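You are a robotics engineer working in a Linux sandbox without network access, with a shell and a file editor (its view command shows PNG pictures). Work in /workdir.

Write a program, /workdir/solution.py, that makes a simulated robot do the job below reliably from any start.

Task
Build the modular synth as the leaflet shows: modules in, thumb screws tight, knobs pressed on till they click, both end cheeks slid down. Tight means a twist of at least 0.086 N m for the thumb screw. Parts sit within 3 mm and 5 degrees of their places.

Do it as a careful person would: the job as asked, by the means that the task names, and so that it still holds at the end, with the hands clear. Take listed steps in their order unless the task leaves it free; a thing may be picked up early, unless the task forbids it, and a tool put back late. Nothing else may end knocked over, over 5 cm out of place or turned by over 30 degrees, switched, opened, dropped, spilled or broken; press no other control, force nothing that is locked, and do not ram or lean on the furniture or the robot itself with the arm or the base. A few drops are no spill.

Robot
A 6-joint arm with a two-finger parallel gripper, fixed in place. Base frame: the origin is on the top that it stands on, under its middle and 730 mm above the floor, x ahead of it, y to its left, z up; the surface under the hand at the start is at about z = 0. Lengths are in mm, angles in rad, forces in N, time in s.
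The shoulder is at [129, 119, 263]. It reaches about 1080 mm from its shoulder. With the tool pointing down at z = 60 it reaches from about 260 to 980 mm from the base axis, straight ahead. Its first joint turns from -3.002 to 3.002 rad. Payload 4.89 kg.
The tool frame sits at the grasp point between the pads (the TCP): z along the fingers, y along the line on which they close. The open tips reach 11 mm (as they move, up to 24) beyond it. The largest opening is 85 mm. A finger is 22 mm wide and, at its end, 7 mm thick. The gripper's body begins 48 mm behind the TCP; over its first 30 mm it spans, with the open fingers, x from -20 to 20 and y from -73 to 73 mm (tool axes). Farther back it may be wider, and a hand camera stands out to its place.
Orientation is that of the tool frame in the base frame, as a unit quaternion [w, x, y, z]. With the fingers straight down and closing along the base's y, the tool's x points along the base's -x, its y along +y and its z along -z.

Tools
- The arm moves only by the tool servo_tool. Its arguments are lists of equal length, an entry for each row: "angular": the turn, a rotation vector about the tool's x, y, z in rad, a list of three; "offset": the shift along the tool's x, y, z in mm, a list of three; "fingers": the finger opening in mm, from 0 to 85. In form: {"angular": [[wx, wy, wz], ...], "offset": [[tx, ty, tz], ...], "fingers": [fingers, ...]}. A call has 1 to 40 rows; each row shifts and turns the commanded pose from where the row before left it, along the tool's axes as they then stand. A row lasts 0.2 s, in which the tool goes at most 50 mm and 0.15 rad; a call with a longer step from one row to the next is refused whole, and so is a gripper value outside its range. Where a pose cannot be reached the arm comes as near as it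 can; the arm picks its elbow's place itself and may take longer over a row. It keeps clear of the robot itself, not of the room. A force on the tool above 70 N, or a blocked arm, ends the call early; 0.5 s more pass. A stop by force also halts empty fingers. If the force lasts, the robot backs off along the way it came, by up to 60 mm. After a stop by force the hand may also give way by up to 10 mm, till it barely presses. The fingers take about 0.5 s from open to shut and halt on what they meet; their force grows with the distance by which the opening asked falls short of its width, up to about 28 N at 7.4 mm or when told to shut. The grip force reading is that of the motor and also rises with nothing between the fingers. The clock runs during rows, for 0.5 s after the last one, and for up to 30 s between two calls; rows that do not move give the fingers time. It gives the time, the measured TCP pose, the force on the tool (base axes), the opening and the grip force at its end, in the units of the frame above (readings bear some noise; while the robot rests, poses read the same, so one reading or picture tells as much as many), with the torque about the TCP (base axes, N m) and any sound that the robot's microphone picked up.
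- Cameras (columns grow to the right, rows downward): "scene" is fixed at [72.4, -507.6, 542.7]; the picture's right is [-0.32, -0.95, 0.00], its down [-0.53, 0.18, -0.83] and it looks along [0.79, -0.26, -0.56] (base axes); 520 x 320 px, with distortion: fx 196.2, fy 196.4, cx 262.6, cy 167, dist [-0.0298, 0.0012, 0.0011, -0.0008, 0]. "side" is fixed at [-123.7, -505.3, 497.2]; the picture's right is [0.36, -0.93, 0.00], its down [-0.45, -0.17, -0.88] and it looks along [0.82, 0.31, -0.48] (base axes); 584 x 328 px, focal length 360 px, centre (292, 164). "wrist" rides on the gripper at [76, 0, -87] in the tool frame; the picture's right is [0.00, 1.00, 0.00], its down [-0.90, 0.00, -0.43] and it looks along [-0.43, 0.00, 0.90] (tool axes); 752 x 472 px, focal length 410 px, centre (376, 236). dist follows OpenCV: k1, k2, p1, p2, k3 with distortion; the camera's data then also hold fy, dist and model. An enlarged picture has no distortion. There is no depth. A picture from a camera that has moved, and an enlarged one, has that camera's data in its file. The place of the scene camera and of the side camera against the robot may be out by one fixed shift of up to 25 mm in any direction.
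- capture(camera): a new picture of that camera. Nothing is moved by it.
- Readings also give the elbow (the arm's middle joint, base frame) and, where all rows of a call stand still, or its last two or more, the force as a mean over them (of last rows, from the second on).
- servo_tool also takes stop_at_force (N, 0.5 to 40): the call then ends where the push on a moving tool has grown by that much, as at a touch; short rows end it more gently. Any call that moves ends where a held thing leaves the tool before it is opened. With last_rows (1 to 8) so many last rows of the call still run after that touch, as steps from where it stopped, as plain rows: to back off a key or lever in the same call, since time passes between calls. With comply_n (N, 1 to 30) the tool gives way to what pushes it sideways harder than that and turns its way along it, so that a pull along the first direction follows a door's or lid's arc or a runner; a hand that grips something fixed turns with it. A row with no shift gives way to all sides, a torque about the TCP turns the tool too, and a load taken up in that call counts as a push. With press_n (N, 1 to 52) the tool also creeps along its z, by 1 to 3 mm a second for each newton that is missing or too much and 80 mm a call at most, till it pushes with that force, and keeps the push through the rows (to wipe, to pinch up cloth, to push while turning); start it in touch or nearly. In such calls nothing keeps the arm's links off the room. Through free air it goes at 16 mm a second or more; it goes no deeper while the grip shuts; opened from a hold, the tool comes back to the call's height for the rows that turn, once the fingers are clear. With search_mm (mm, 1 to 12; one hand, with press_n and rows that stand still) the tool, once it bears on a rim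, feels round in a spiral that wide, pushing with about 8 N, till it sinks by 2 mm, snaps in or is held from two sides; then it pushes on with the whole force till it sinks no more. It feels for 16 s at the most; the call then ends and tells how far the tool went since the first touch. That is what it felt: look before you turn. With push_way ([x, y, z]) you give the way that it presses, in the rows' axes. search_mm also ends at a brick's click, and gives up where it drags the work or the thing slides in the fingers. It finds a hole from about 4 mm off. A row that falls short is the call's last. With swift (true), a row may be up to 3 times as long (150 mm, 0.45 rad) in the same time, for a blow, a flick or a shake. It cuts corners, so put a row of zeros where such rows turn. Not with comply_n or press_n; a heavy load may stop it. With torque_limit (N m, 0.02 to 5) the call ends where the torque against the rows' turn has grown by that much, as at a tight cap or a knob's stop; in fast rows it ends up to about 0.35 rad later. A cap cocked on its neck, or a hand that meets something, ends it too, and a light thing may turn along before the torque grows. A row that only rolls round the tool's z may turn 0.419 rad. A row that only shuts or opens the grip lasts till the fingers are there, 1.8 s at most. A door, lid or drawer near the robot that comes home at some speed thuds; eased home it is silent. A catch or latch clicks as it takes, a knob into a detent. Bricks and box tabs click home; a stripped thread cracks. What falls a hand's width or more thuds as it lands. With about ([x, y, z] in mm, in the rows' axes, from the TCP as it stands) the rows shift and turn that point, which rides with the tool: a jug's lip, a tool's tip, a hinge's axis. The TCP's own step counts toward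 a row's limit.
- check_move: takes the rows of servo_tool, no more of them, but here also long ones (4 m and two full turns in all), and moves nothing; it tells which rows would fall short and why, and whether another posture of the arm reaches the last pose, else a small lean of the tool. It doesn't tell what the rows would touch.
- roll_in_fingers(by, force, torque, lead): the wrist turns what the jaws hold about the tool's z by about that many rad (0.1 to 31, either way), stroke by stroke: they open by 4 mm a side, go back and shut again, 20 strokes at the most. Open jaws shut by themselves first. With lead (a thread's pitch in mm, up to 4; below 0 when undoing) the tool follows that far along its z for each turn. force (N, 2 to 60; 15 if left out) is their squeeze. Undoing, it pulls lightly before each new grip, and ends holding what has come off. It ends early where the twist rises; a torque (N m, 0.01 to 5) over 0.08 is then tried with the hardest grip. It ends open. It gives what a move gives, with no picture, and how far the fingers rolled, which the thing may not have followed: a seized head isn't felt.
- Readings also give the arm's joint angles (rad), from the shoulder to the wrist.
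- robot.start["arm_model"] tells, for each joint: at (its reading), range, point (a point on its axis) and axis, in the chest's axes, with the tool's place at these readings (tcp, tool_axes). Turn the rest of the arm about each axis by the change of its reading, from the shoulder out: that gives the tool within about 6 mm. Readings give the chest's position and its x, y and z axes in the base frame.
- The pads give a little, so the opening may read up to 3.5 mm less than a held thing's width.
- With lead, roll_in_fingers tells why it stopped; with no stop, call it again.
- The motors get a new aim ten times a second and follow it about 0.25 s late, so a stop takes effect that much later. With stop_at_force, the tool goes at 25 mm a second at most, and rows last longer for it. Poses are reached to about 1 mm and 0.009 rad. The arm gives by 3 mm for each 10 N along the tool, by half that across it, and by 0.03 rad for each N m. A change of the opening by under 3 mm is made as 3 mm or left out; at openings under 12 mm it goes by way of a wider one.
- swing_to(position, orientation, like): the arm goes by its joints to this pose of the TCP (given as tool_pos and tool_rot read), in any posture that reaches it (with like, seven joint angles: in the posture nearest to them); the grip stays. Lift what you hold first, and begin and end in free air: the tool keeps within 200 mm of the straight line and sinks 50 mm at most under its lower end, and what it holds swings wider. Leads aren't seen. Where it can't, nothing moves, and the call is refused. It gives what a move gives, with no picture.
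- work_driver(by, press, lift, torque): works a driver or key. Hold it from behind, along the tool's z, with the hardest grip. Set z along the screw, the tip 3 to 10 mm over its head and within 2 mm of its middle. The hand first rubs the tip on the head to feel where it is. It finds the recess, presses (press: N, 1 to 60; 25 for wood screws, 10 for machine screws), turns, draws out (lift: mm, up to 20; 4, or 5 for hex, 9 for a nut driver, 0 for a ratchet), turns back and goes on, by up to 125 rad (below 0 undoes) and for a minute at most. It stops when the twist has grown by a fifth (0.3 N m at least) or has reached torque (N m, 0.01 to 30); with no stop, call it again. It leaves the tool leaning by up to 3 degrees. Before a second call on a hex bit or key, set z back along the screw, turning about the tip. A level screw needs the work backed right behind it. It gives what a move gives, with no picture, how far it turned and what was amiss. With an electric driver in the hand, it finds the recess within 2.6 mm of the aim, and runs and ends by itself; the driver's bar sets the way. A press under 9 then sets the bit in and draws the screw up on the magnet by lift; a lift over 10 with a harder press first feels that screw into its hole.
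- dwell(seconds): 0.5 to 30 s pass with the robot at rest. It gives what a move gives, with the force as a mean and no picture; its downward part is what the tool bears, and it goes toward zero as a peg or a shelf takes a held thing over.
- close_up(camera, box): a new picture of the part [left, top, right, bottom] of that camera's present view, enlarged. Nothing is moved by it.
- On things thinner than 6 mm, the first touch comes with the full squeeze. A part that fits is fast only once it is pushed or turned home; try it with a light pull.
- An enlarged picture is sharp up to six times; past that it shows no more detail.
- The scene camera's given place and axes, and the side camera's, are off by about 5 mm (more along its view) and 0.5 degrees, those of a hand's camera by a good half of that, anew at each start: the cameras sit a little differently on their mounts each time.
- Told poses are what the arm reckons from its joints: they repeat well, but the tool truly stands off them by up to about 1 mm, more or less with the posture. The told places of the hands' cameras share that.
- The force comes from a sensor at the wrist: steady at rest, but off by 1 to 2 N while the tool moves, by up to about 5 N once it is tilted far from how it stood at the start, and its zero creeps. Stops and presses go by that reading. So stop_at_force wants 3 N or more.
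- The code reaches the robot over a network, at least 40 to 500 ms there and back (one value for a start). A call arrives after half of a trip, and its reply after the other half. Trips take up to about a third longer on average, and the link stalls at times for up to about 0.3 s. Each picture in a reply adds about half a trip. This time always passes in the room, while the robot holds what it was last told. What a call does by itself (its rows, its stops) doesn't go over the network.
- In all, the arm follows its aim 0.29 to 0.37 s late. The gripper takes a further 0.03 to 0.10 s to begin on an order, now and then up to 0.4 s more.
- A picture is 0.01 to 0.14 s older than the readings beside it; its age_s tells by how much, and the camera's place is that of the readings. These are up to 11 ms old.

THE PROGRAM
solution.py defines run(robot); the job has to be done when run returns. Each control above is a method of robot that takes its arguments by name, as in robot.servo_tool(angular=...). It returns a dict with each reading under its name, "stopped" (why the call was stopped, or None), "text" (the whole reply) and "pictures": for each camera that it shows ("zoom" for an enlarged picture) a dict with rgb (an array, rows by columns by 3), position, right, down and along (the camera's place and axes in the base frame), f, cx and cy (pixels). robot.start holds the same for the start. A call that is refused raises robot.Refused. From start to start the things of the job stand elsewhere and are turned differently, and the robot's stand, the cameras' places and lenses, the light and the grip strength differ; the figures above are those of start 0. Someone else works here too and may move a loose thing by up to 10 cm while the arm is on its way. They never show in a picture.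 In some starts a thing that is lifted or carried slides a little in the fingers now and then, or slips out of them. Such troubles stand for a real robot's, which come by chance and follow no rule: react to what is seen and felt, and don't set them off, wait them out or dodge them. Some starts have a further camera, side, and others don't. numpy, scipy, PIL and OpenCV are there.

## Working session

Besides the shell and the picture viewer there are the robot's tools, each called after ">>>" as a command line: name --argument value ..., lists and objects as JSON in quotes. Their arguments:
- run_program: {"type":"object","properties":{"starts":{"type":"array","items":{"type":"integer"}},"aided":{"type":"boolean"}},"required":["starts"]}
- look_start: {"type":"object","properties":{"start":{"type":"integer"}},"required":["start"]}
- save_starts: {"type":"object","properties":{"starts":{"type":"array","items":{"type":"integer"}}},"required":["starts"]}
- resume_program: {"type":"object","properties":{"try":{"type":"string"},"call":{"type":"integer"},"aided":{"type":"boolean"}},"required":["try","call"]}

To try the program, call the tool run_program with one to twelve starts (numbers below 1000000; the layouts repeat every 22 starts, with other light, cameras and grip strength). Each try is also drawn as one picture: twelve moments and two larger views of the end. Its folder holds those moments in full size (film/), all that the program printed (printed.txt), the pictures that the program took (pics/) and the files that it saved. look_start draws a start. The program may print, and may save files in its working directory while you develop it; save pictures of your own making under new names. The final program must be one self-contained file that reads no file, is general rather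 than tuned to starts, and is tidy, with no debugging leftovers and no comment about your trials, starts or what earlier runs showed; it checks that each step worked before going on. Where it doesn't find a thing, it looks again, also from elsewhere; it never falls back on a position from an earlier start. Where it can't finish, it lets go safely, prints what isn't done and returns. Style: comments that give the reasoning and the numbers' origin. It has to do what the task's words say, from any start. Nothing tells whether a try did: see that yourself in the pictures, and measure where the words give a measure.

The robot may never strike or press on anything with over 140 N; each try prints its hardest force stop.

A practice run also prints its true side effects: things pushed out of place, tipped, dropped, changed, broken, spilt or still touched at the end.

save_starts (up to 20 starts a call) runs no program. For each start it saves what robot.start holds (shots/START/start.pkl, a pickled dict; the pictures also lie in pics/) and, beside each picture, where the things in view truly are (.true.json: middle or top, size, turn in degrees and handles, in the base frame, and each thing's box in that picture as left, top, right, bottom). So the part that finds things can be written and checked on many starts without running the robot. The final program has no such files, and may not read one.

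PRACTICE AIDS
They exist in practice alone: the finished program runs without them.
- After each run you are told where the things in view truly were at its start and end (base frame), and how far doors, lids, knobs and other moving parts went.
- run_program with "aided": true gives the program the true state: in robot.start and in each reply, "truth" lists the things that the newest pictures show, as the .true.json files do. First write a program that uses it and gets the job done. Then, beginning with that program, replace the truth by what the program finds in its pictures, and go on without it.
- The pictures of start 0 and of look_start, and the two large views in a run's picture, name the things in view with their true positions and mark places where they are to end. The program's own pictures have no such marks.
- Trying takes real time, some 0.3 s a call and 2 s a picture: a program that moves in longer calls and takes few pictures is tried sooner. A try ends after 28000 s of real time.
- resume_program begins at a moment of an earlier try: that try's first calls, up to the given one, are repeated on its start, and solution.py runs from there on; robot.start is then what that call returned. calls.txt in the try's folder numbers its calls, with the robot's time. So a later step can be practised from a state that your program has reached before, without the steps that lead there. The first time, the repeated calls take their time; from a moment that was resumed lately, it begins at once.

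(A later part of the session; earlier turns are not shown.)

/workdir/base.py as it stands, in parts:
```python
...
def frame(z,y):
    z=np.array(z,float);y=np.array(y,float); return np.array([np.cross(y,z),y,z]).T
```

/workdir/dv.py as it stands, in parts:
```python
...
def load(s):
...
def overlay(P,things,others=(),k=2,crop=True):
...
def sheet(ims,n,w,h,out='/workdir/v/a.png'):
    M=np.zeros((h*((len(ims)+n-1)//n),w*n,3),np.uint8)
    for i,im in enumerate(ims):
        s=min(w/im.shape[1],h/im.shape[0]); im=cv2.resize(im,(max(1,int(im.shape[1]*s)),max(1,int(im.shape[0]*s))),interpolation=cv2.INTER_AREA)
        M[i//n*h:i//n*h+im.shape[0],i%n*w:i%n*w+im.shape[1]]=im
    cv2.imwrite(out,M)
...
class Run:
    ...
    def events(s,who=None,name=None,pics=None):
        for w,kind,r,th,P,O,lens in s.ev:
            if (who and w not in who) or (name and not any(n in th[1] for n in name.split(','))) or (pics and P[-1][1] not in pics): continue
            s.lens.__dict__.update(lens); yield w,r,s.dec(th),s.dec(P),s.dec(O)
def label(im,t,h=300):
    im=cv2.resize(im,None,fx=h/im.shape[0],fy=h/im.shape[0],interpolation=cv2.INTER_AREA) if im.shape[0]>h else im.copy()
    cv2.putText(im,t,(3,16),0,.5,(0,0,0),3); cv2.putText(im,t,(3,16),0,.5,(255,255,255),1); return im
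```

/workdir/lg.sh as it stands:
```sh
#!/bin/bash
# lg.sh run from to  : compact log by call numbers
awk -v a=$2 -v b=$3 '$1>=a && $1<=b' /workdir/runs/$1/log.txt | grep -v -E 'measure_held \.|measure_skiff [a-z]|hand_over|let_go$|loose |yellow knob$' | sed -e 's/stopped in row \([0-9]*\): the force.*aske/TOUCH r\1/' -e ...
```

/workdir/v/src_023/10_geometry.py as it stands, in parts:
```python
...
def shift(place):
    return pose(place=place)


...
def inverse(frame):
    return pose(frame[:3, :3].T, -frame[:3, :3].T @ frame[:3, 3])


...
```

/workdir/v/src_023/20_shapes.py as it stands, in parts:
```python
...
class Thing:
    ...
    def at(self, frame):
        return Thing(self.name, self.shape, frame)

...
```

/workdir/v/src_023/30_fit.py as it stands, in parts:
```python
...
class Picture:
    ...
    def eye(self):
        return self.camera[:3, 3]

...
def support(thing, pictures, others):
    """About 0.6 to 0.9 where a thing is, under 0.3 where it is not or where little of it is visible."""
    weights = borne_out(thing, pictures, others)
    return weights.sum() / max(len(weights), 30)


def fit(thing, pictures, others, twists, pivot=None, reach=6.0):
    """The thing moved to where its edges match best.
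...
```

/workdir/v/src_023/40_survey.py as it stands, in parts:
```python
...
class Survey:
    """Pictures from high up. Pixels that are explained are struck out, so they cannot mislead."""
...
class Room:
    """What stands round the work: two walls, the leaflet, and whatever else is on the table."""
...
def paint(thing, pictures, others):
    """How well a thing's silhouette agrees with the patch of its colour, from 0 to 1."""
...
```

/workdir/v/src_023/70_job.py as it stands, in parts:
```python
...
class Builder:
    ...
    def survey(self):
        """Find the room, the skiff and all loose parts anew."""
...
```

View /workdir/runs/023_start1/film.png

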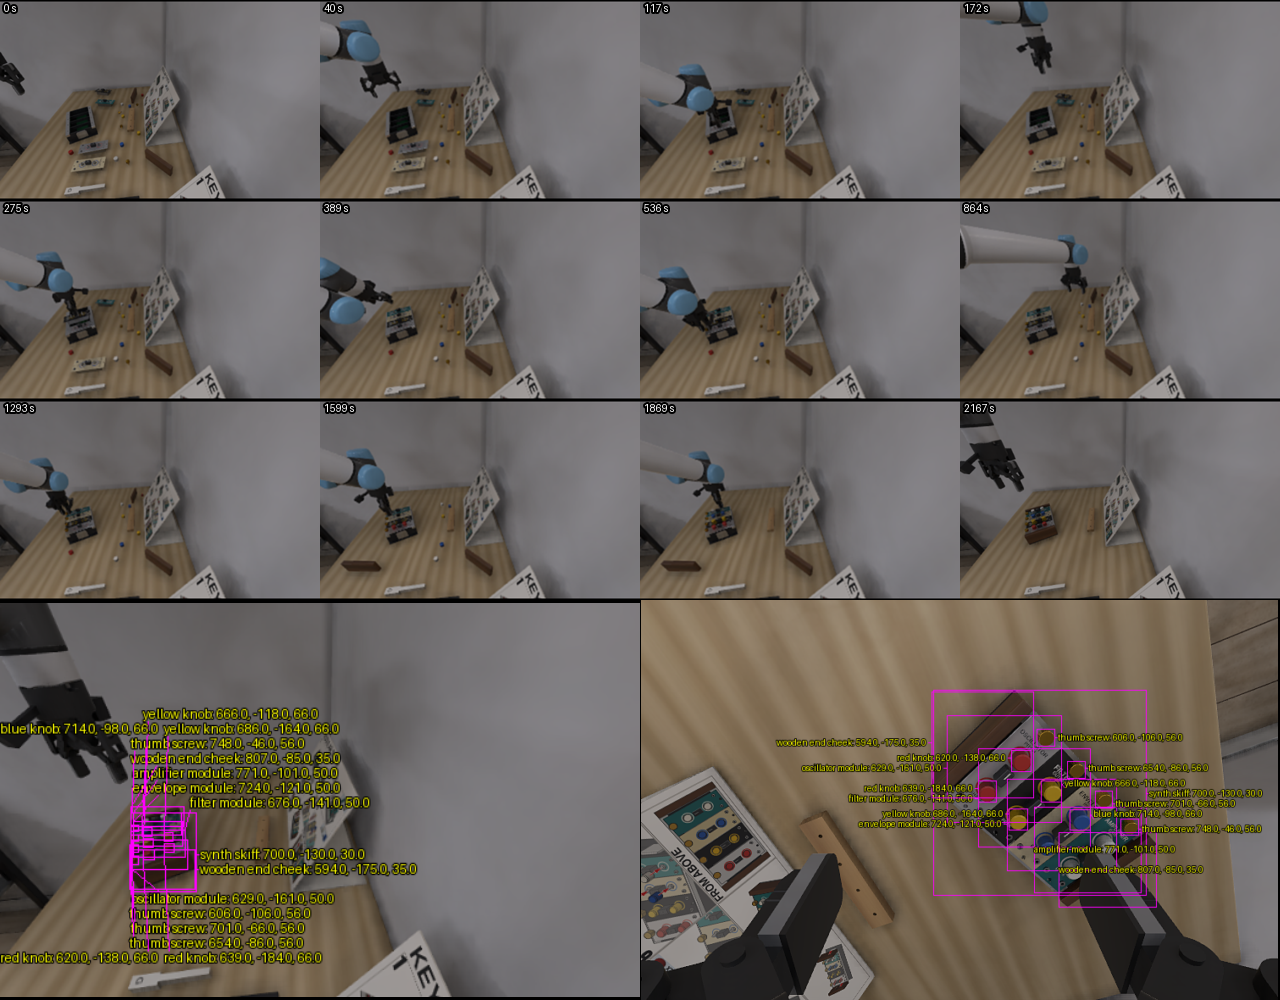

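```bash
cd /workdir && ./lg.sh 023_start1 44 92 200; echo; ./lg.sh 023_start1 284 325 200
```

```text
 44 p19 117 ~servo n27 f10.0 -> [630.5, -160.2, 81.9] w12.0 F[-1.8, 1.1, 5.0] 
 45 p20 117 fit_held 0.85 moved 0.3 0.2deg
 45 p20 117 held [ 1.7 0.1 56.8] [0.005, 0.003, -1.0] <oscillator [ 631. -162.1 48.9] yaw 21.8> TRUE [631.0, -161.0, 50.0] yaw 22.0 tilt 0
 45 p20 117 -> True height -0.5
 46 p20 120 ~servo n3 f -> [630.5, -160.2, 81.9] w20.4 F[0.0, 0.0, 0.5] 
 47 p20 122 ~servo n7 f -> [630.1, -159.9, 149.2] w20.4 F[-0.1, 0.0, 0.0] 
 47 p20 122 finish oscillator module 0
 47 p20 122 measure_seated oscillator module
 48 p20 127 ~servo n18 f -> [551.8, -142.0, 178.0] w85.2 F[-0.8, -0.2, 0.6] 
 49 p21 127 merit 0.42 in measure_seated
 49 p21 127 -> 0.10 TRUE [631.0, -161.0, 50.0] yaw 22.0 tilt 0
 49 p21 127 build filter module
 49 p21 127 fetch filter module
 49 p21 127 inspect <filter [1064.2 -178.6 23.7] yaw 159.2>
 50 p21 132 ~servo n18 f -> [1024.3, -172.0, 171.1] w85.2 F[-0.5, -0.7, 0.6] 
 51 p22 132 either_end 0.44 <filter [1064. -176.5 23.7] yaw -20.8> stage 0
 51 p22 132 -> True <filter [1064. -176.5 23.7] yaw -20.8> TRUE [1065.0, -177.0, 24.0] yaw -21.0 tilt 0
 51 p22 132 bring_nearer <filter [1064. -176.5 23.7] yaw -20.8>
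 51 p22 132 take <filter [1064. -176.5 23.7] yaw -20.8> grasp(tilt 37 w12 o28 askew True)
 52 p22 139 ~servo n17 f -> [1032.2, -192.7, 139.2] w28.3 F[0.8, 0.4, 0.6] 
 53 p23 139 merit 0.62 in take
 54 p23 144 ~servo n19 f4.0 -> [1057.2, -178.6, 58.6] w28.3 F[0.6, -0.1, 0.9] 
 55 p23 146 ~servo n3 f -> [1057.2, -178.6, 58.7] w0.0 F[0.6, 0.0, 0.7] 
 56 p23 148 ~servo n3 f -> [1057.2, -178.6, 58.7] w28.1 F[0.5, 0.1, 0.6] 
 57 p23 150 ~servo n6 f -> [1032.6, -193.6, 139.3] w28.1 F[0.6, 0.3, 0.8] 
 57 p23 150 !!! Lost the fingers closed to 0 mm on the filter, not to 12
 57 p23 150 withdraw
 58 p23 154 ~servo n14 f12.0 -> [1032.1, -193.1, 199.0] w28.1 F[0.6, 0.6, 0.3] 
 58 p23 154 survey
 59 p23 159 ~servo n22 f -> [254.3, -98.5, 378.6] w85.2 F[0.7, 0.0, 0.6] 
 61 p24 162 ~servo n6 f -> [435.0, -96.2, 379.0] w85.2 F[0.0, -0.2, 0.0] 
 63 p25 165 ~servo n6 f -> [614.5, -96.2, 378.8] w85.2 F[0.2, 0.0, 0.4] 
 65 p26 168 ~servo n6 f -> [820.4, -73.9, 330.7] w85.2 F[-0.7, 0.3, 0.2] 
 67 p27 172 ~servo n11 f -> [777.6, -226.3, 312.6] w85.2 F[0.0, 0.1, 0.1] 
 69 p28 176 ~servo n11 f -> [781.0, -374.8, 331.5] w85.2 F[-0.4, 0.3, 0.0] 
 71 p29 178 ~servo n6 f -> [605.4, -367.3, 380.0] w85.2 F[0.8, 0.4, 0.2] 
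 73 p30 181 ~servo n6 f -> [425.6, -367.4, 379.9] w85.2 F[0.7, 0.4, 0.5] 
 75 p31 184 ~servo n6 f -> [245.3, -368.1, 379.5] w85.2 F[0.8, 0.2, 0.4] 
 77 p32 189 ~servo n15 f -> [316.0, -138.8, 385.7] w85.2 F[0.7, 0.5, 0.2] 
 78 p33 189 support 0.66 in survey
 78 p33 189 lens [-0.3 -0.6 0.2] skiff <skiff [ 702.1 -132.9 25.6] yaw 21.9> far 1140.0 leaflet [ 708.3 -499.1]
 78 p33 189 fetch filter module
 78 p33 189 inspect <filter [ 979.3 -200.2 23.7] yaw 158.5>
 79 p33 215 ~servo n22 f -> [940.8, -191.2, 172.3] w85.2 F[-0.5, -0.2, 0.3] 
 80 p34 215 either_end 0.45 <filter [ 979.9 -198.2 23.7] yaw -21.4> stage 0
 80 p34 215 -> True <filter [ 979.9 -198.2 23.7] yaw -21.4> TRUE [981.0, -198.0, 24.0] yaw -21.0 tilt 0
 80 p34 215 bring_nearer <filter [ 979.9 -198.2 23.7] yaw -21.4>
 80 p34 215 take <filter [ 979.9 -198.2 23.7] yaw -21.4> grasp(tilt 24 w12 o28 askew True)
 81 p34 221 ~servo n16 f -> [967.2, -218.0, 141.5] w28.3 F[1.7, 0.6, 0.7] 
 82 p35 221 merit 0.66 in take
 83 p35 226 ~servo n19 f4.0 -> [977.9, -202.8, 57.8] w28.3 F[1.0, 0.2, 0.7] 
 84 p35 228 ~servo n3 f -> [978.0, -203.0, 58.1] w12.0 F[1.1, 0.1, 1.4] 
 85 p35 231 ~servo n9 f -> [977.5, -203.8, 140.2] w12.0 F[1.1, 0.6, -0.7] 
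 85 p35 231 put_down .
 86 p35 238 ~servo n32 f -> [399.7, -55.7, 87.8] w12.0 F[-1.4, -0.2, -0.8] 
 87 p35 242 ~servo n18 f4.0 -> [400.8, -54.3, 58.2] w12.0 F[-1.6, -0.2, 1.2] stopped in row 17: the force on the tool changed by as much as was ask
 88 p35 244 ~servo n3 f -> [400.7, -54.4, 58.2] w20.4 F[-1.6, -0.6, 0.2] 
 89 p35 247 ~servo n7 f -> [400.1, -54.7, 128.8] w20.4 F[-1.6, -0.5, 0.1] 
 89 p35 247 inspect <filter [400. -60.2 23.8] yaw 171.5>
 90 p35 250 ~servo n13 f -> [413.3, -62.3, 176.5] w85.2 F[0.0, 0.2, -0.4] 
 91 p36 250 either_end 0.62 <filter [399.6 -59.9 23.8] yaw 171.2> stage 0
 91 p36 250 -> True <filter [399.6 -59.9 23.8] yaw 171.2> TRUE [400.0, -60.0, 24.0] yaw 172.0 tilt 0
 91 p36 250 take <filter [399.6 -59.9 23.8] yaw 171.2> grasp(tilt 0 w12 o28 askew False)
 92 p36 255 ~servo n13 f -> [399.2, -59.6, 140.5] w28.1 F[0.4, 0.2, 0.6] 

 284 p89 1344 ~servo n4 f -> [619.2, -138.1, 138.8] w0.0 F[0.7, 0.2, 0.2] 
 284 p89 1344 measure_seated rear red knob
 285 p89 1347 ~servo n10 f -> [540.2, -120.0, 194.8] w85.2 F[-0.1, -0.2, -0.2] 
 286 p90 1347 refit rear red knob .
 286 p90 1347 support 0.71 in refit
 286 p90 1347 skiff <skiff [ 699.8 -131.7 25.6] yaw 22.4> seat <red knob [ 618.8 -138.2 65.7] yaw 22.7>
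 286 p90 1347 merit 0.65 in measure_seated
 286 p90 1347 -> 0.10 TRUE [619.0, -138.0, 66.0] yaw -89.0 tilt 0
 286 p90 1347 build front red knob
 286 p90 1347 fetch front red knob
 286 p90 1347 inspect <red knob [ 982.3 -491.7 8.5] yaw 0.0>
 287 p90 1352 ~servo n16 f -> [909.7, -454.8, 138.1] w85.2 F[-1.0, 0.1, 0.4] 
 288 p91 1352 best_of 0.57 red knob
 288 p91 1352 best_of 0.49 red knob
 288 p91 1352 best_of 0.47 red knob
 288 p91 1352 best_of 0.56 red knob
 288 p91 1352 best_of 0.44 red knob
 288 p91 1352 best_of 0.33 red knob
 288 p91 1352 either_end 0.57 <red knob [ 983.2 -490. 8.5] yaw 0.0> stage 0
 288 p91 1352 -> True <red knob [ 983.2 -490. 8.5] yaw 0.0> TRUE [984.0, -490.0, 9.0] yaw 73.0 tilt 0
 288 p91 1352 bring_nearer <red knob [ 983.2 -490. 8.5] yaw 0.0>
 288 p91 1352 take <red knob [ 983.2 -490. 8.5] yaw 0.0> grasp(tilt 40 w19 o35 askew True)
 289 p91 1357 ~servo n9 f -> [955.0, -463.2, 115.3] w35.5 F[-1.9, -0.3, 0.2] 
 290 p92 1357 merit 0.63 in take
 291 p92 1363 ~servo n19 f4.0 -> [975.6, -485.2, 35.4] w35.5 F[-1.5, -0.8, 0.3] 
 292 p92 1365 ~servo n3 f -> [975.3, -486.1, 43.1] w0.0 F[-7.6, 0.2, 12.0] 
 293 p92 1367 ~servo n3 f -> [975.4, -486.5, 42.1] w34.8 F[-1.4, -0.5, 0.1] 
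 294 p92 1369 ~servo n5 f -> [955.4, -462.2, 108.7] w34.8 F[-1.5, -0.9, -0.1] 
 294 p92 1369 !!! Lost the fingers closed to 0 mm on the red knob, not to 19
 294 p92 1369 withdraw
 295 p92 1373 ~servo n15 f12.0 -> [955.7, -463.0, 178.8] w34.8 F[-1.5, -0.4, 0.2] 
 295 p92 1373 survey
 296 p92 1378 ~servo n20 f -> [325.5, -183.8, 379.7] w85.2 F[1.3, 0.2, 0.6] 
 298 p93 1381 ~servo n6 f -> [505.5, -182.7, 379.6] w85.2 F[1.1, 0.1, 0.3] 
 300 p94 1384 ~servo n6 f -> [685.4, -182.4, 379.0] w85.2 F[0.9, 0.5, 0.6] 
 302 p95 1387 ~servo n6 f -> [888.7, -165.2, 331.1] w85.2 F[0.3, -0.1, 0.6] 
 304 p96 1391 ~servo n11 f -> [837.4, -299.6, 312.6] w85.2 F[1.2, 0.1, 0.1] 
 306 p97 1394 ~servo n11 f -> [675.3, -452.5, 379.3] w85.2 F[1.4, 0.4, 0.3] 
 308 p98 1397 ~servo n6 f -> [495.5, -453.2, 379.9] w85.2 F[1.4, 0.4, 0.5] 
 310 p99 1400 ~servo n6 f -> [315.6, -453.2, 380.0] w85.2 F[1.4, 0.3, 0.5] 
 312 p100 1405 ~servo n15 f -> [380.1, -205.6, 386.1] w85.2 F[0.9, 0.2, 0.2] 
 313 p101 1405 support 0.73 in survey
 313 p101 1405 lens [-0.3 -0.6 0.2] skiff <skiff [ 699.8 -131.7 25.6] yaw 22.4> far 1142.0 leaflet [ 708.8 -498.9]
 313 p101 1405 fetch front red knob
 313 p101 1405 inspect <red knob [ 988.2 -494.1 8.5] yaw 0.0>
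 314 p101 1421 ~servo n17 f -> [916.1, -457.4, 138.2] w85.2 F[-0.8, -0.3, 0.4] 
 315 p102 1421 best_of 0.53 red knob
 315 p102 1421 best_of 0.46 red knob
 315 p102 1421 best_of 0.44 red knob
 315 p102 1421 best_of 0.53 red knob
 315 p102 1421 best_of 0.42 red knob
 315 p102 1421 best_of 0.31 red knob
 315 p102 1421 either_end 0.53 <red knob [ 989.2 -492.6 8.5] yaw 0.0> stage 0
 315 p102 1421 -> True <red knob [ 989.2 -492.6 8.5] yaw 0.0> TRUE [990.0, -492.0, 9.0] yaw 78.0 tilt 0
 315 p102 1421 bring_nearer <red knob [ 989.2 -492.6 8.5] yaw 0.0>
 315 p102 1421 inspect <red knob [ 104.9 -258.6 9.3] yaw -94.9 z[-0.08, -1.0, 0.0]>
 316 p102 1429 ~servo n23 f -> [186.4, -262.7, 139.5] w85.2 F[1.5, 0.7, -0.1] 
 317 p103 1429 best_of 0.11 red knob
 317 p103 1429 best_of 0.18 red knob
 317 p103 1429 best_of 0.16 red knob
 317 p103 1429 best_of 0.25 red knob
 317 p103 1429 best_of 0.46 red knob
 317 p103 1429 best_of 0.26 red knob
 318 p103 1431 ~servo n2 f -> [177.1, -264.9, 139.6] w85.2 F[1.1, 0.5, 0.2] 
 319 p104 1431 either_end 0.39 <red knob [ 99.1 -257.3 9.3] yaw 88.6 z[0.02, 1.0, 0.0]> stage 1
 319 p104 1431 -> True <red knob [ 99.1 -257.3 9.3] yaw 88.6 z[0.02, 1.0, 0.0]> TRUE [619.0, -138.0, 66.0] yaw -89.0 tilt 0
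 319 p104 1431 bring_nearer <red knob [ 99.1 -257.3 9.3] yaw 88.6 z[0.02, 1.0, 0.0]>
 319 p104 1431 inspect <red knob [ 101.4 -302.1 9.3] yaw -1.8 z[1.0, -0.03, 0.0]>
 320 p104 1436 ~servo n4 f -> [140.8, -307.2, 157.9] w85.2 F[1.1, 0.4, 0.3] 
 321 p105 1436 best_of 0.24 red knob
 321 p105 1436 best_of 0.31 red knob
 321 p105 1436 best_of 0.28 red knob
 321 p105 1436 best_of 0.26 red knob
 321 p105 1436 best_of 0.42 red knob
 321 p105 1436 best_of 0.28 red knob
 322 p105 1439 ~servo n6 f -> [170.9, -346.5, 138.9] w85.2 F[1.7, 0.9, 0.8] 
 323 p106 1439 either_end 0.21 <red knob [ 99.8 -300.4 9.3] yaw 94.2 z[-0.07, 1.0, 0.0]> stage 1
 323 p106 1439 -> False <clutter [ 101.4 -302.1 9.3] yaw -1.8 z[1.0, -0.03, 0.0]> 
 323 p106 1439 inspect <cheek [ 953.1 -429.6 28. ] yaw 79.9>
 324 p106 1453 ~servo n39 f -> [940.9, -348.4, 157.6] w85.2 F[-1.7, -1.1, 0.5] 
```

```bash
cd /workdir && ./lg.sh 023_start1 530 625 200 | grep -v '~servo'; grep 'loose' runs/023_start1/log.txt | tail -3;  ./lg.sh 023_start10 455 490 200 | grep -v '~servo';  ./lg.sh 023_start6 600 665 200 | grep -v '~servo'
```

```text
 531 p166 1934 fit_held 0.89 moved 0.1 0.1deg
 531 p166 1934 held [ 9. 0.2 64.6] [-0.008, -0.0, -1.0] <cheek [ 594. -175.7 44.9] yaw -157.4> TRUE [594.0, -176.0, 45.0] yaw -157.0 tilt 1
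 531 p166 1934 -> True height 10.2
 533 p166 1938 finish left cheek 8
 533 p166 1938 measure_seated left cheek
 535 p167 1942 merit 0.60 in measure_seated
 535 p167 1942 -> -0.45 TRUE [594.0, -175.0, 35.0] yaw -157.0 tilt 0
 535 p167 1942 build right cheek
 535 p167 1942 fetch right cheek
 535 p167 1942 inspect <cheek [ 393.1 -547.3 28. ] yaw 134.9>
 539 p169 1950 either_end 0.34 <cheek [ 395.3 -547. 28. ] yaw 133.8> stage 0
 539 p169 1950 -> False <clutter [ 393.1 -547.3 28. ] yaw 134.9> 
 539 p169 1950 !!! Lost no cheek was found that the hand can get at
 539 p169 1950 withdraw
 540 p169 1953 survey
 560 p179 1989 support 0.71 in survey
 560 p179 1989 lens [-0.3 -0.6 0.2] skiff <skiff [ 699.8 -131.5 25.6] yaw 22.7> far 1140.0 leaflet [ 709.4 -498.8]
 560 p179 1989 fetch right cheek
 560 p179 1989 inspect <cheek [ 393.3 -547.4 28. ] yaw 134.2>
 564 p181 2002 either_end 0.31 <cheek [ 395.4 -546.9 28. ] yaw 133.8> stage 0
 564 p181 2002 -> False <clutter [ 393.3 -547.4 28. ] yaw 134.2> 
 564 p181 2002 !!! Lost no cheek was found that the hand can get at
 564 p181 2002 withdraw
 565 p181 2005 survey
 585 p191 2040 support 0.73 in survey
 585 p191 2040 lens [-0.3 -0.6 0.2] skiff <skiff [ 699.8 -131.5 25.6] yaw 22.7> far 1142.0 leaflet [ 710. -498.4]
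 585 p191 2040 fetch right cheek
 585 p191 2040 inspect <cheek [ 393.5 -547.5 28. ] yaw 134.3>
 589 p193 2054 either_end 0.33 <cheek [ 395.4 -546.8 28. ] yaw 133.8> stage 0
 589 p193 2054 -> False <clutter [ 393.5 -547.5 28. ] yaw 134.3> 
 589 p193 2054 !!! Lost no cheek was found that the hand can get at
 589 p193 2054 withdraw
 590 p193 2057 survey
 610 p203 2092 support 0.72 in survey
 610 p203 2092 lens [-0.3 -0.6 0.2] skiff <skiff [ 699.8 -131.5 25.6] yaw 22.7> far 1140.0 leaflet [ 708.4 -499.3]
 610 p203 2092 fetch right cheek
 610 p203 2092 inspect <cheek [ 393.3 -547.8 28. ] yaw 134.4>
 614 p205 2106 either_end 0.37 <cheek [ 395.3 -546.8 28. ] yaw 133.8> stage 0
 614 p205 2106 -> True <cheek [ 395.3 -546.8 28. ] yaw 133.8> TRUE [395.0, -546.0, 28.0] yaw 134.0 tilt 0
 614 p205 2106 take <cheek [ 395.3 -546.8 28. ] yaw 133.8> grasp(tilt 0 w16 o32 askew False)
 616 p206 2110 merit 0.59 in take
 619 p206 2120 insert right cheek
 621 p207 2128 fit_held 0.90 moved 2.1 0.3deg
 621 p207 2128 held [ 8.6 0.3 66.9] [0.003, 0.001, -1.0] <cheek [807. -86.6 121. ] yaw 22.4> TRUE [807.0, -85.0, 122.0] yaw 23.0 tilt 0
 621 p207 2128 refit right cheek .
 621 p207 2128 support 0.85 in refit
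 621 p207 2128 skiff <skiff [ 700.1 -130.8 25.6] yaw 22.7> seat <cheek [806.2 -86.4 34.5] yaw 22.7>
 621 p207 2128 lower right cheek (0, 0)
 623 p208 2131 fit_held 0.92 moved 0.2 0.0deg
 623 p208 2131 held [ 8.5 0.4 66.7] [0.004, 0.001, -1.0] <cheek [807.6 -85.7 87. ] yaw 22.9> TRUE [808.0, -85.0, 88.0] yaw 23.0 tilt 0
 623 p208 2131 refit right cheek .
 623 p208 2131 support 0.84 in refit
 623 p208 2131 skiff <skiff [ 700.1 -131. 25.6] yaw 22.8> seat <cheek [806.1 -86.5 34.5] yaw 22.8>
 560 p179   1989    loose cheek[393, -547]
 585 p191   2040    loose cheek[393, -548]
 610 p203   2092    loose cheek[393, -548]
 455 p134 1690 finish left cheek 8
 455 p134 1690 measure_seated left cheek
 457 p135 1696 merit 0.59 in measure_seated
 457 p135 1696 -> 0.19 TRUE [824.0, -236.0, 35.0] yaw -1.0 tilt 0
 457 p135 1696 build right cheek
 457 p135 1696 fetch right cheek
 457 p135 1696 inspect <cheek [ 908.5 -244.4 28. ] yaw 19.1>
 461 p137 1705 either_end 0.34 <cheek [ 909.3 -243.9 28. ] yaw 18.9> stage 0
 461 p137 1705 -> False <clutter [ 908.5 -244.4 28. ] yaw 19.1> 
 461 p137 1705 !!! Lost no cheek was found that the hand can get at
 461 p137 1705 withdraw
 462 p137 1709 survey
 482 p147 1743 support 0.70 in survey
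 482 p147 1743 lens [-1.5 -2. -1.2] skiff <skiff [ 708.5 -233. 26.3] yaw 178.6> far 1140.0 leaflet [ 734.8 -439.7]
 482 p147 1743 fetch right cheek
 482 p147 1743 inspect <cheek [ 908.5 -244.3 28. ] yaw 19.1>
 486 p149 1761 either_end 0.37 <cheek [ 909.2 -243.7 28. ] yaw 18.9> stage 0
 486 p149 1761 -> True <cheek [ 909.2 -243.7 28. ] yaw 18.9> TRUE [910.0, -244.0, 28.0] yaw 19.0 tilt 0
 486 p149 1761 take <cheek [ 909.2 -243.7 28. ] yaw 18.9> grasp(tilt 0 w16 o32 askew False)
 488 p150 1767 merit 0.64 in take
 601 p182 1966 fit_held 0.86 moved 2.0 1.6deg
 601 p182 1966 held [ 5.5 -0.2 72.6] [0.078, -0.004, -0.997] <cheek [ 654.7 -281.9 44. ] yaw 0.7 z[0.0, -0.03, 1.0]> TRUE [654.0, -283.0, 47.0] yaw 1.0 tilt 1
 601 p182 1966 -> True height 8.9
 603 p182 1971 finish left cheek 8
 603 p182 1971 measure_seated left cheek
 605 p183 1977 merit 0.70 in measure_seated
 605 p183 1977 -> 0.84 TRUE [654.0, -284.0, 35.0] yaw 1.0 tilt 0
 605 p183 1977 build right cheek
 605 p183 1977 fetch right cheek
 605 p183 1977 inspect <cheek [ 803. -447. 28.] yaw -90.2>
 609 p185 1984 either_end 0.50 <cheek [ 802.9 -447.7 28. ] yaw -90.0> stage 0
 609 p185 1984 -> True <cheek [ 802.9 -447.7 28. ] yaw -90.0> TRUE [802.0, -448.0, 28.0] yaw -90.0 tilt 0
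 609 p185 1984 bring_nearer <cheek [ 802.9 -447.7 28. ] yaw -90.0>
 609 p185 1984 !!! Lost no cheek was found that the hand can get at
 609 p185 1984 withdraw
 610 p185 1995 survey
 630 p195 2024 support 0.76 in survey
 630 p195 2024 lens [-0. 0.3 4.2] skiff <skiff [ 539.9 -284.5 26.2] yaw -179.2> far 994.0 leaflet [ 698.7 -495.4]
 630 p195 2024 fetch right cheek
 630 p195 2024 inspect <cheek [ 803.1 -446.8 28. ] yaw 89.7>
 634 p197 2036 either_end 0.61 <cheek [ 803.1 -447.3 28. ] yaw -90.1> stage 0
 634 p197 2036 -> True <cheek [ 803.1 -447.3 28. ] yaw -90.1> TRUE [802.0, -448.0, 28.0] yaw -90.0 tilt 0
 634 p197 2036 bring_nearer <cheek [ 803.1 -447.3 28. ] yaw -90.1>
 634 p197 2036 !!! Lost no cheek was found that the hand can get at
 634 p197 2036 withdraw
 635 p197 2043 survey
 655 p207 2073 support 0.79 in survey
 655 p207 2073 lens [-0. 0.3 4.2] skiff <skiff [ 539.9 -284.5 26.2] yaw -179.2> far 994.0 leaflet [ 686.6 -485.5]
 655 p207 2073 fetch right cheek
 655 p207 2073 inspect <cheek [ 803. -446.7 28. ] yaw 89.9>
 659 p209 2087 either_end 0.55 <cheek [ 802.6 -446.7 28. ] yaw -90.0> stage 0
 659 p209 2087 -> True <cheek [ 802.6 -446.7 28. ] yaw -90.0> TRUE [802.0, -448.0, 28.0] yaw -90.0 tilt 0
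 659 p209 2087 take <cheek [ 802.6 -446.7 28. ] yaw -90.0> grasp(tilt 0 w16 o32 askew False)
 661 p210 2090 merit 0.65 in take
 664 p210 2100 insert right cheek
```

```bash
cd /workdir && python - <<'EOF'
from dv import *
ims=[]
for run,pics in (('023_start1',[104,106,169,205]),('023_start10',[137]),('023_start6',[185])):
    R=Run(run)
    for w,r,th,P,O in R.events(who=['either'],pics=pics):
        for p in P:
            ims.append(label(overlay(p,[th],O,crop=False,k=1),f'{run[4:]} p{p.index} {th.name[:6]} {r:.2f} sup {support(th,[p],O):.2f} paint {paint(th,[p],O):.2f}'))
sheet(ims,4,470,300)
EOF
grep -h 'leaflet' runs/023_start6/log.txt | cut -c1-200
```

```text
  31 p15      50    lens [-0.   0.3  4.2] skiff <skiff [ 540.9 -284.7   26.2] yaw -178.9> far 994.0 leaflet [ 694.7 -484.4]
 119 p43     276    lens [-0.   0.3  4.2] skiff <skiff [ 541.  -284.7   26.2] yaw -178.8> far 994.0 leaflet [ 686.8 -485.7]
 232 p77     710    lens [-0.   0.3  4.2] skiff <skiff [ 541.7 -284.4   26.2] yaw -178.9> far 994.0 leaflet [ 687.5 -485.9]
 262 p89     783    lens [-0.   0.3  4.2] skiff <skiff [ 541.7 -284.4   26.2] yaw -178.9> far 994.0 leaflet [ 690.5 -497. ]
 630 p195   2024    lens [-0.   0.3  4.2] skiff <skiff [ 539.9 -284.5   26.2] yaw -179.2> far 994.0 leaflet [ 698.7 -495.4]
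 655 p207   2073    lens [-0.   0.3  4.2] skiff <skiff [ 539.9 -284.5   26.2] yaw -179.2> far 994.0 leaflet [ 686.6 -485.5]
```

View /workdir/v/a.png

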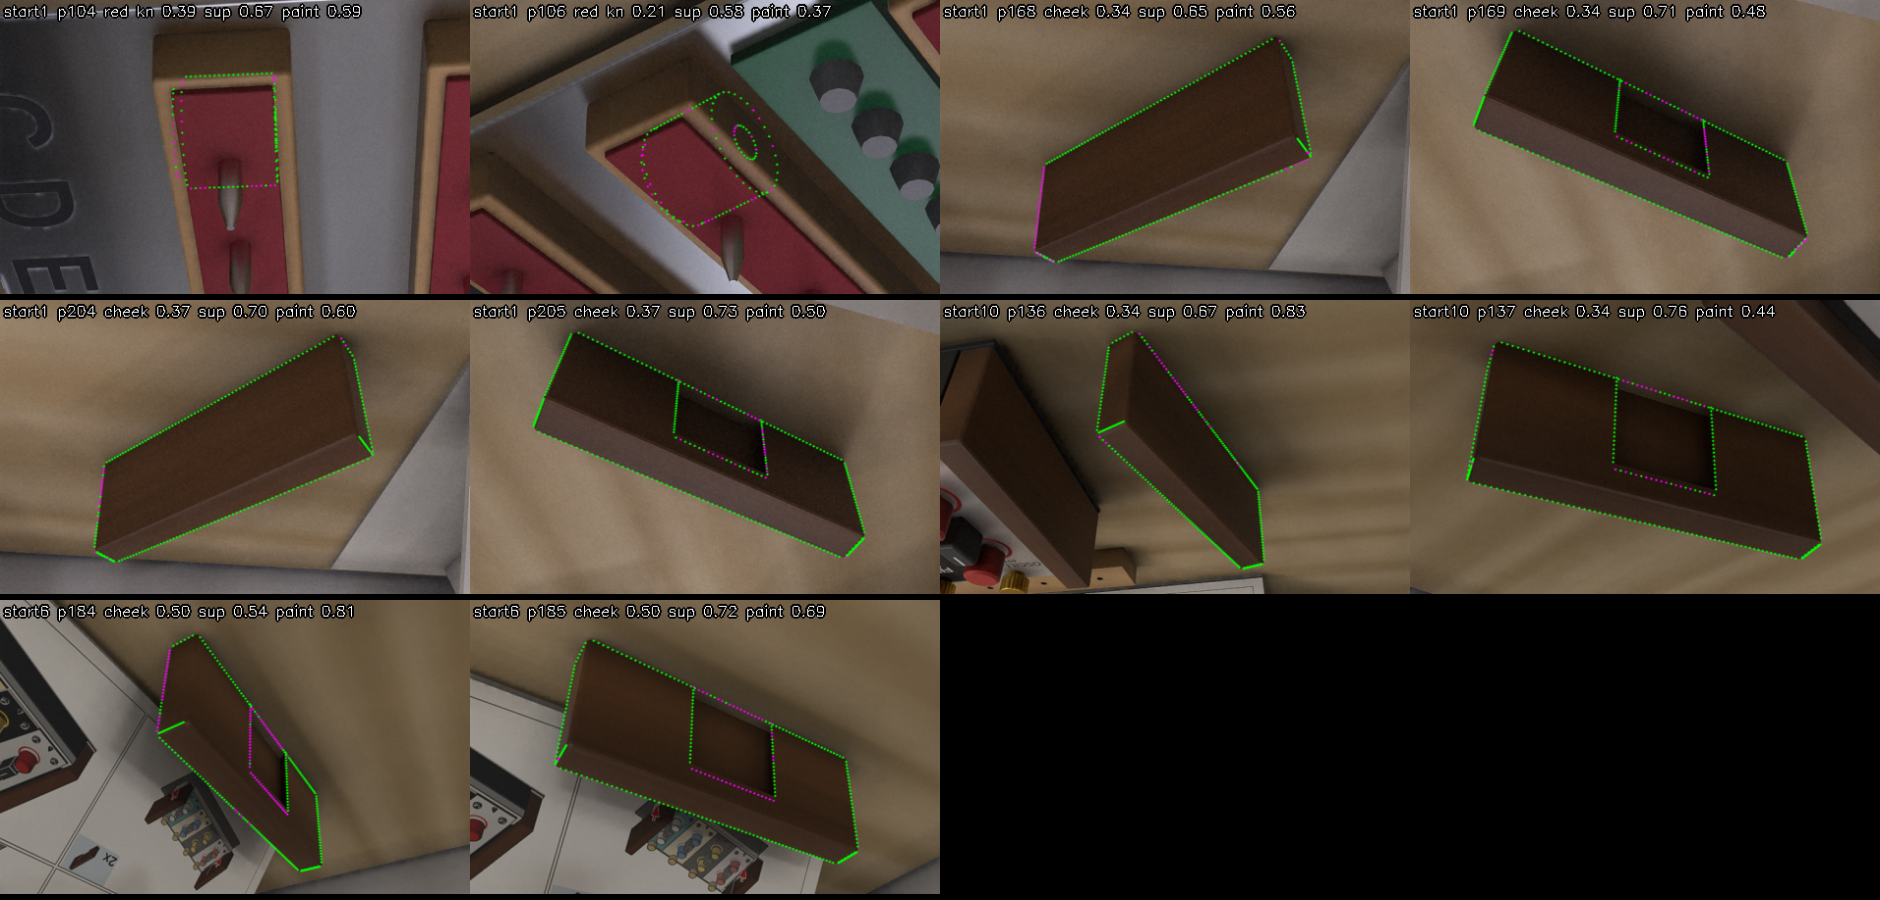

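```bash
cd /workdir && cat > t16.py <<'EOF'
# leaflet fits in stored surveys
from dv import *
def surveys(run):
    R=Run(run)
    for w,r,th,P,O in R.events(who=['survey']):
        yield R,P
if __name__=='__main__':
    ims=[]
    for R,P in list(surveys('023_start6'))[-2:]:
        room=Room(Survey(P)); print(room.side,room.far,room.leaflet.frame[:3,3],support(room.leaflet,P,[]))
        for p in [P[i] for i in (4,5,6,7) if i<len(P)]: ims.append(overlay(p,[room.leaflet],[],k=1,crop=False))
    sheet(ims,4,480,300)
EOF
python t16.py
```

```text
-696.0 994.0 [ 698.75 -495.43    0.  ] 0.5935604241726813
-694.0 994.0 [ 686.61 -485.5     0.  ] 0.6302355695051645
```

View /workdir/v/a.png

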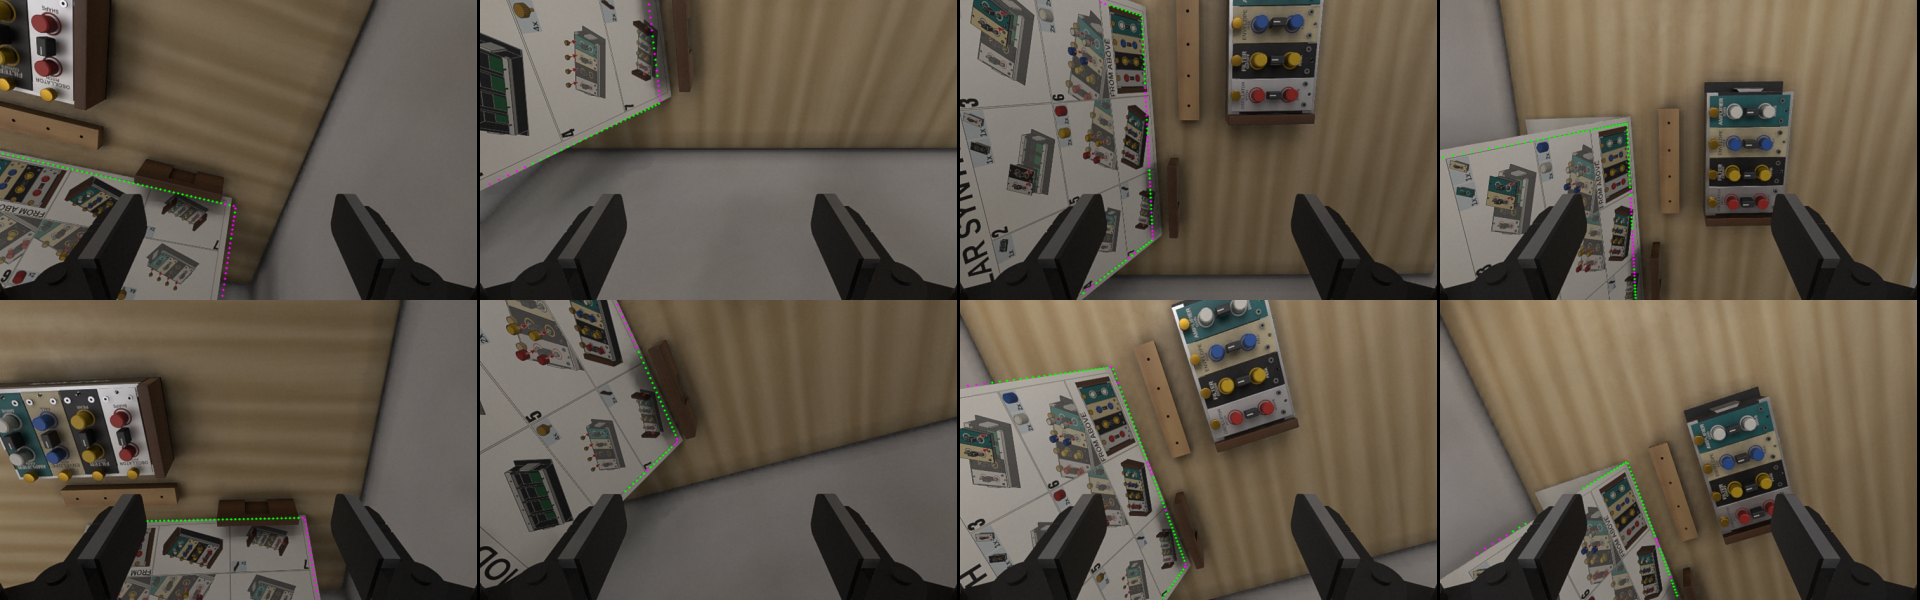

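```bash
cd /workdir && cat > t16.py <<'EOF'
# leaflet fits in stored surveys
from dv import *
import zlib
def surveys(run):
    R=Run(run); st=pickle.loads(zlib.decompress(open(sorted(glob.glob(R.d+'/state_*'))[1],'rb').read())); R.lens.__dict__.update(st['lens']); P=[]
    for f in R.files[:10]:
        if 'zoom' in f: break
        j=json.load(open(f[:-3]+'json')); j['rgb']=cv2.imread(f)[...,::-1].copy(); p=Picture(j,R.lens,np.eye(4),85); p=Picture(j,R.lens,p.told@inverse(st['cam']),85); p.rgb=j['rgb']; P.append(p)
    yield R,P
    for w,r,th,P,O in R.events(who=['survey']):
        yield R,P
def alt(survey,room):
    pics=[]
    for p,w in zip(survey.pictures,survey.wood):
        q=copy.copy(p); q.shades=cv2.GaussianBlur(np.dstack([w]*3)*0.3,(0,0),.7); pics.append(q)
    out=[]
    for dx in (-30,0,30):
        g=room.leaflet.at(shift((dx,-8,0))@room.leaflet.frame); f=fit(g,pics,[],[[40,0,0,0,0,0],[0,20,0,0,0,0]],reach=30); out.append((support(f,pics,[]),f))
    return max(out,key=lambda p:p[0])
if __name__=='__main__':
  for run in sys.argv[1:]:
    o=[]
    for R,P in itertools.islice(surveys(run),4):
        S=Survey(P); room=Room(S); s,f=alt(S,room); o.append(f"{room.side:.0f} {room.leaflet.frame[:2,3].round()}->{f.frame[:2,3].round()} {s:.2f}")
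    print(run,' | '.join(o),flush=True)
EOF
export OMP_NUM_THREADS=1; (python t16.py 023_start{1,2,3,4,5,6} 022_start{13,14,15,16} > v/a.txt &) ; python t16.py 023_start{7,8,9,10,11,12} 022_start{17,18,19,20}; sleep 20; cat v/a.txt
```

```text
023_start7 -646 [ 660. -447.]->[ 661. -446.] 0.59
023_start8 -694 [ 610. -497.]->[ 610. -496.] 0.64 | -694 [ 610. -497.]->[ 611. -496.] 0.61 | -694 [ 609. -497.]->[ 608. -496.] 0.67 | -694 [ 610. -497.]->[ 610. -496.] 0.68
023_start9 -644 [ 561. -444.]->[ 562. -444.] 0.44 | -644 [ 561. -446.]->[ 562. -445.] 0.58 | -646 [ 561. -443.]->[ 559. -445.] 0.49 | -644 [ 561. -445.]->[ 563. -444.] 0.54
023_start10 -644 [ 735. -439.]->[ 738. -440.] 0.26 | -644 [ 735. -440.]->[ 738. -440.] 0.28
023_start11 -644 [ 626. -452.]->[ 627. -452.] 0.51 | -644 [ 627. -453.]->[ 627. -453.] 0.50
023_start12 -644 [ 561. -446.]->[ 562. -445.] 0.59
022_start17 -696 [ 592. -473.]->[ 591. -472.] 0.36 | -696 [ 600. -474.]->[ 590. -473.] 0.40
022_start18 -646 [ 612. -446.]->[ 613. -446.] 0.47 | -646 [ 612. -447.]->[ 613. -447.] 0.51 | -646 [ 611. -445.]->[ 610. -446.] 0.46 | -646 [ 612. -446.]->[ 613. -446.] 0.44
022_start19 -694 [ 549. -488.]->[ 548. -488.] 0.34 | -694 [ 550. -489.]->[ 550. -487.] 0.38 | -694 [ 551. -492.]->[ 547. -487.] 0.31 | -694 [ 549. -489.]->[ 549. -489.] 0.37
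022_start20 -646 [ 592. -449.]->[ 580. -438.] 0.16 | -646 [ 579. -449.]->[ 578. -448.] 0.17 | -646 [ 590. -448.]->[ 579. -442.] 0.15 | -646 [ 589. -444.]->[ 582. -433.] 0.19
023_start1 -696 [ 709. -499.]->[ 712. -498.] 0.51 | -696 [ 708. -499.]->[ 708. -498.] 0.60 | -696 [ 709. -499.]->[ 706. -498.] 0.47 | -696 [ 709. -499.]->[ 711. -498.] 0.58
023_start2 -696 [ 610. -498.]->[ 610. -498.] 0.60 | -696 [ 610. -495.]->[ 607. -498.] 0.61 | -696 [ 617. -500.]->[ 609. -497.] 0.66
023_start3 -696 [ 662. -496.]->[ 664. -495.] 0.61
023_start4 -646 [ 610. -447.]->[ 612. -447.] 0.53
023_start5 -646 [ 609. -447.]->[ 611. -447.] 0.54 | -646 [ 611. -447.]->[ 607. -447.] 0.54 | -646 [ 609. -446.]->[ 608. -447.] 0.55 | -644 [ 610. -447.]->[ 611. -447.] 0.55
023_start6 -694 [ 695. -484.]->[ 701. -485.] 0.27 | -694 [ 687. -486.]->[ 701. -485.] 0.31 | -696 [ 688. -486.]->[ 686. -485.] 0.27 | -694 [ 691. -497.]->[ 740. -484.] 0.29
022_start13 -646 [ 664. -453.]->[ 667. -452.] 0.40 | -644 [ 663. -453.]->[ 677. -453.] 0.43 | -644 [ 663. -452.]->[ 662. -451.] 0.45 | -646 [ 664. -453.]->[ 667. -453.] 0.43
022_start14 -694 [ 537. -495.]->[ 539. -493.] 0.26 | -696 [ 538. -497.]->[ 538. -495.] 0.31 | -696 [ 547. -497.]->[ 537. -499.] 0.24 | -694 [ 537. -494.]->[ 541. -495.] 0.27
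022_start15 -644 [ 610. -444.]->[ 611. -444.] 0.46 | -644 [ 610. -444.]->[ 611. -445.] 0.40 | -644 [ 610. -444.]->[ 611. -444.] 0.42
022_start16 -694 [ 603. -493.]->[ 604. -492.] 0.57 | -696 [ 603. -489.]->[ 605. -493.] 0.59 | -696 [ 602. -492.]->[ 601. -492.] 0.49 | -694 [ 603. -494.]->[ 602. -493.] 0.63
```

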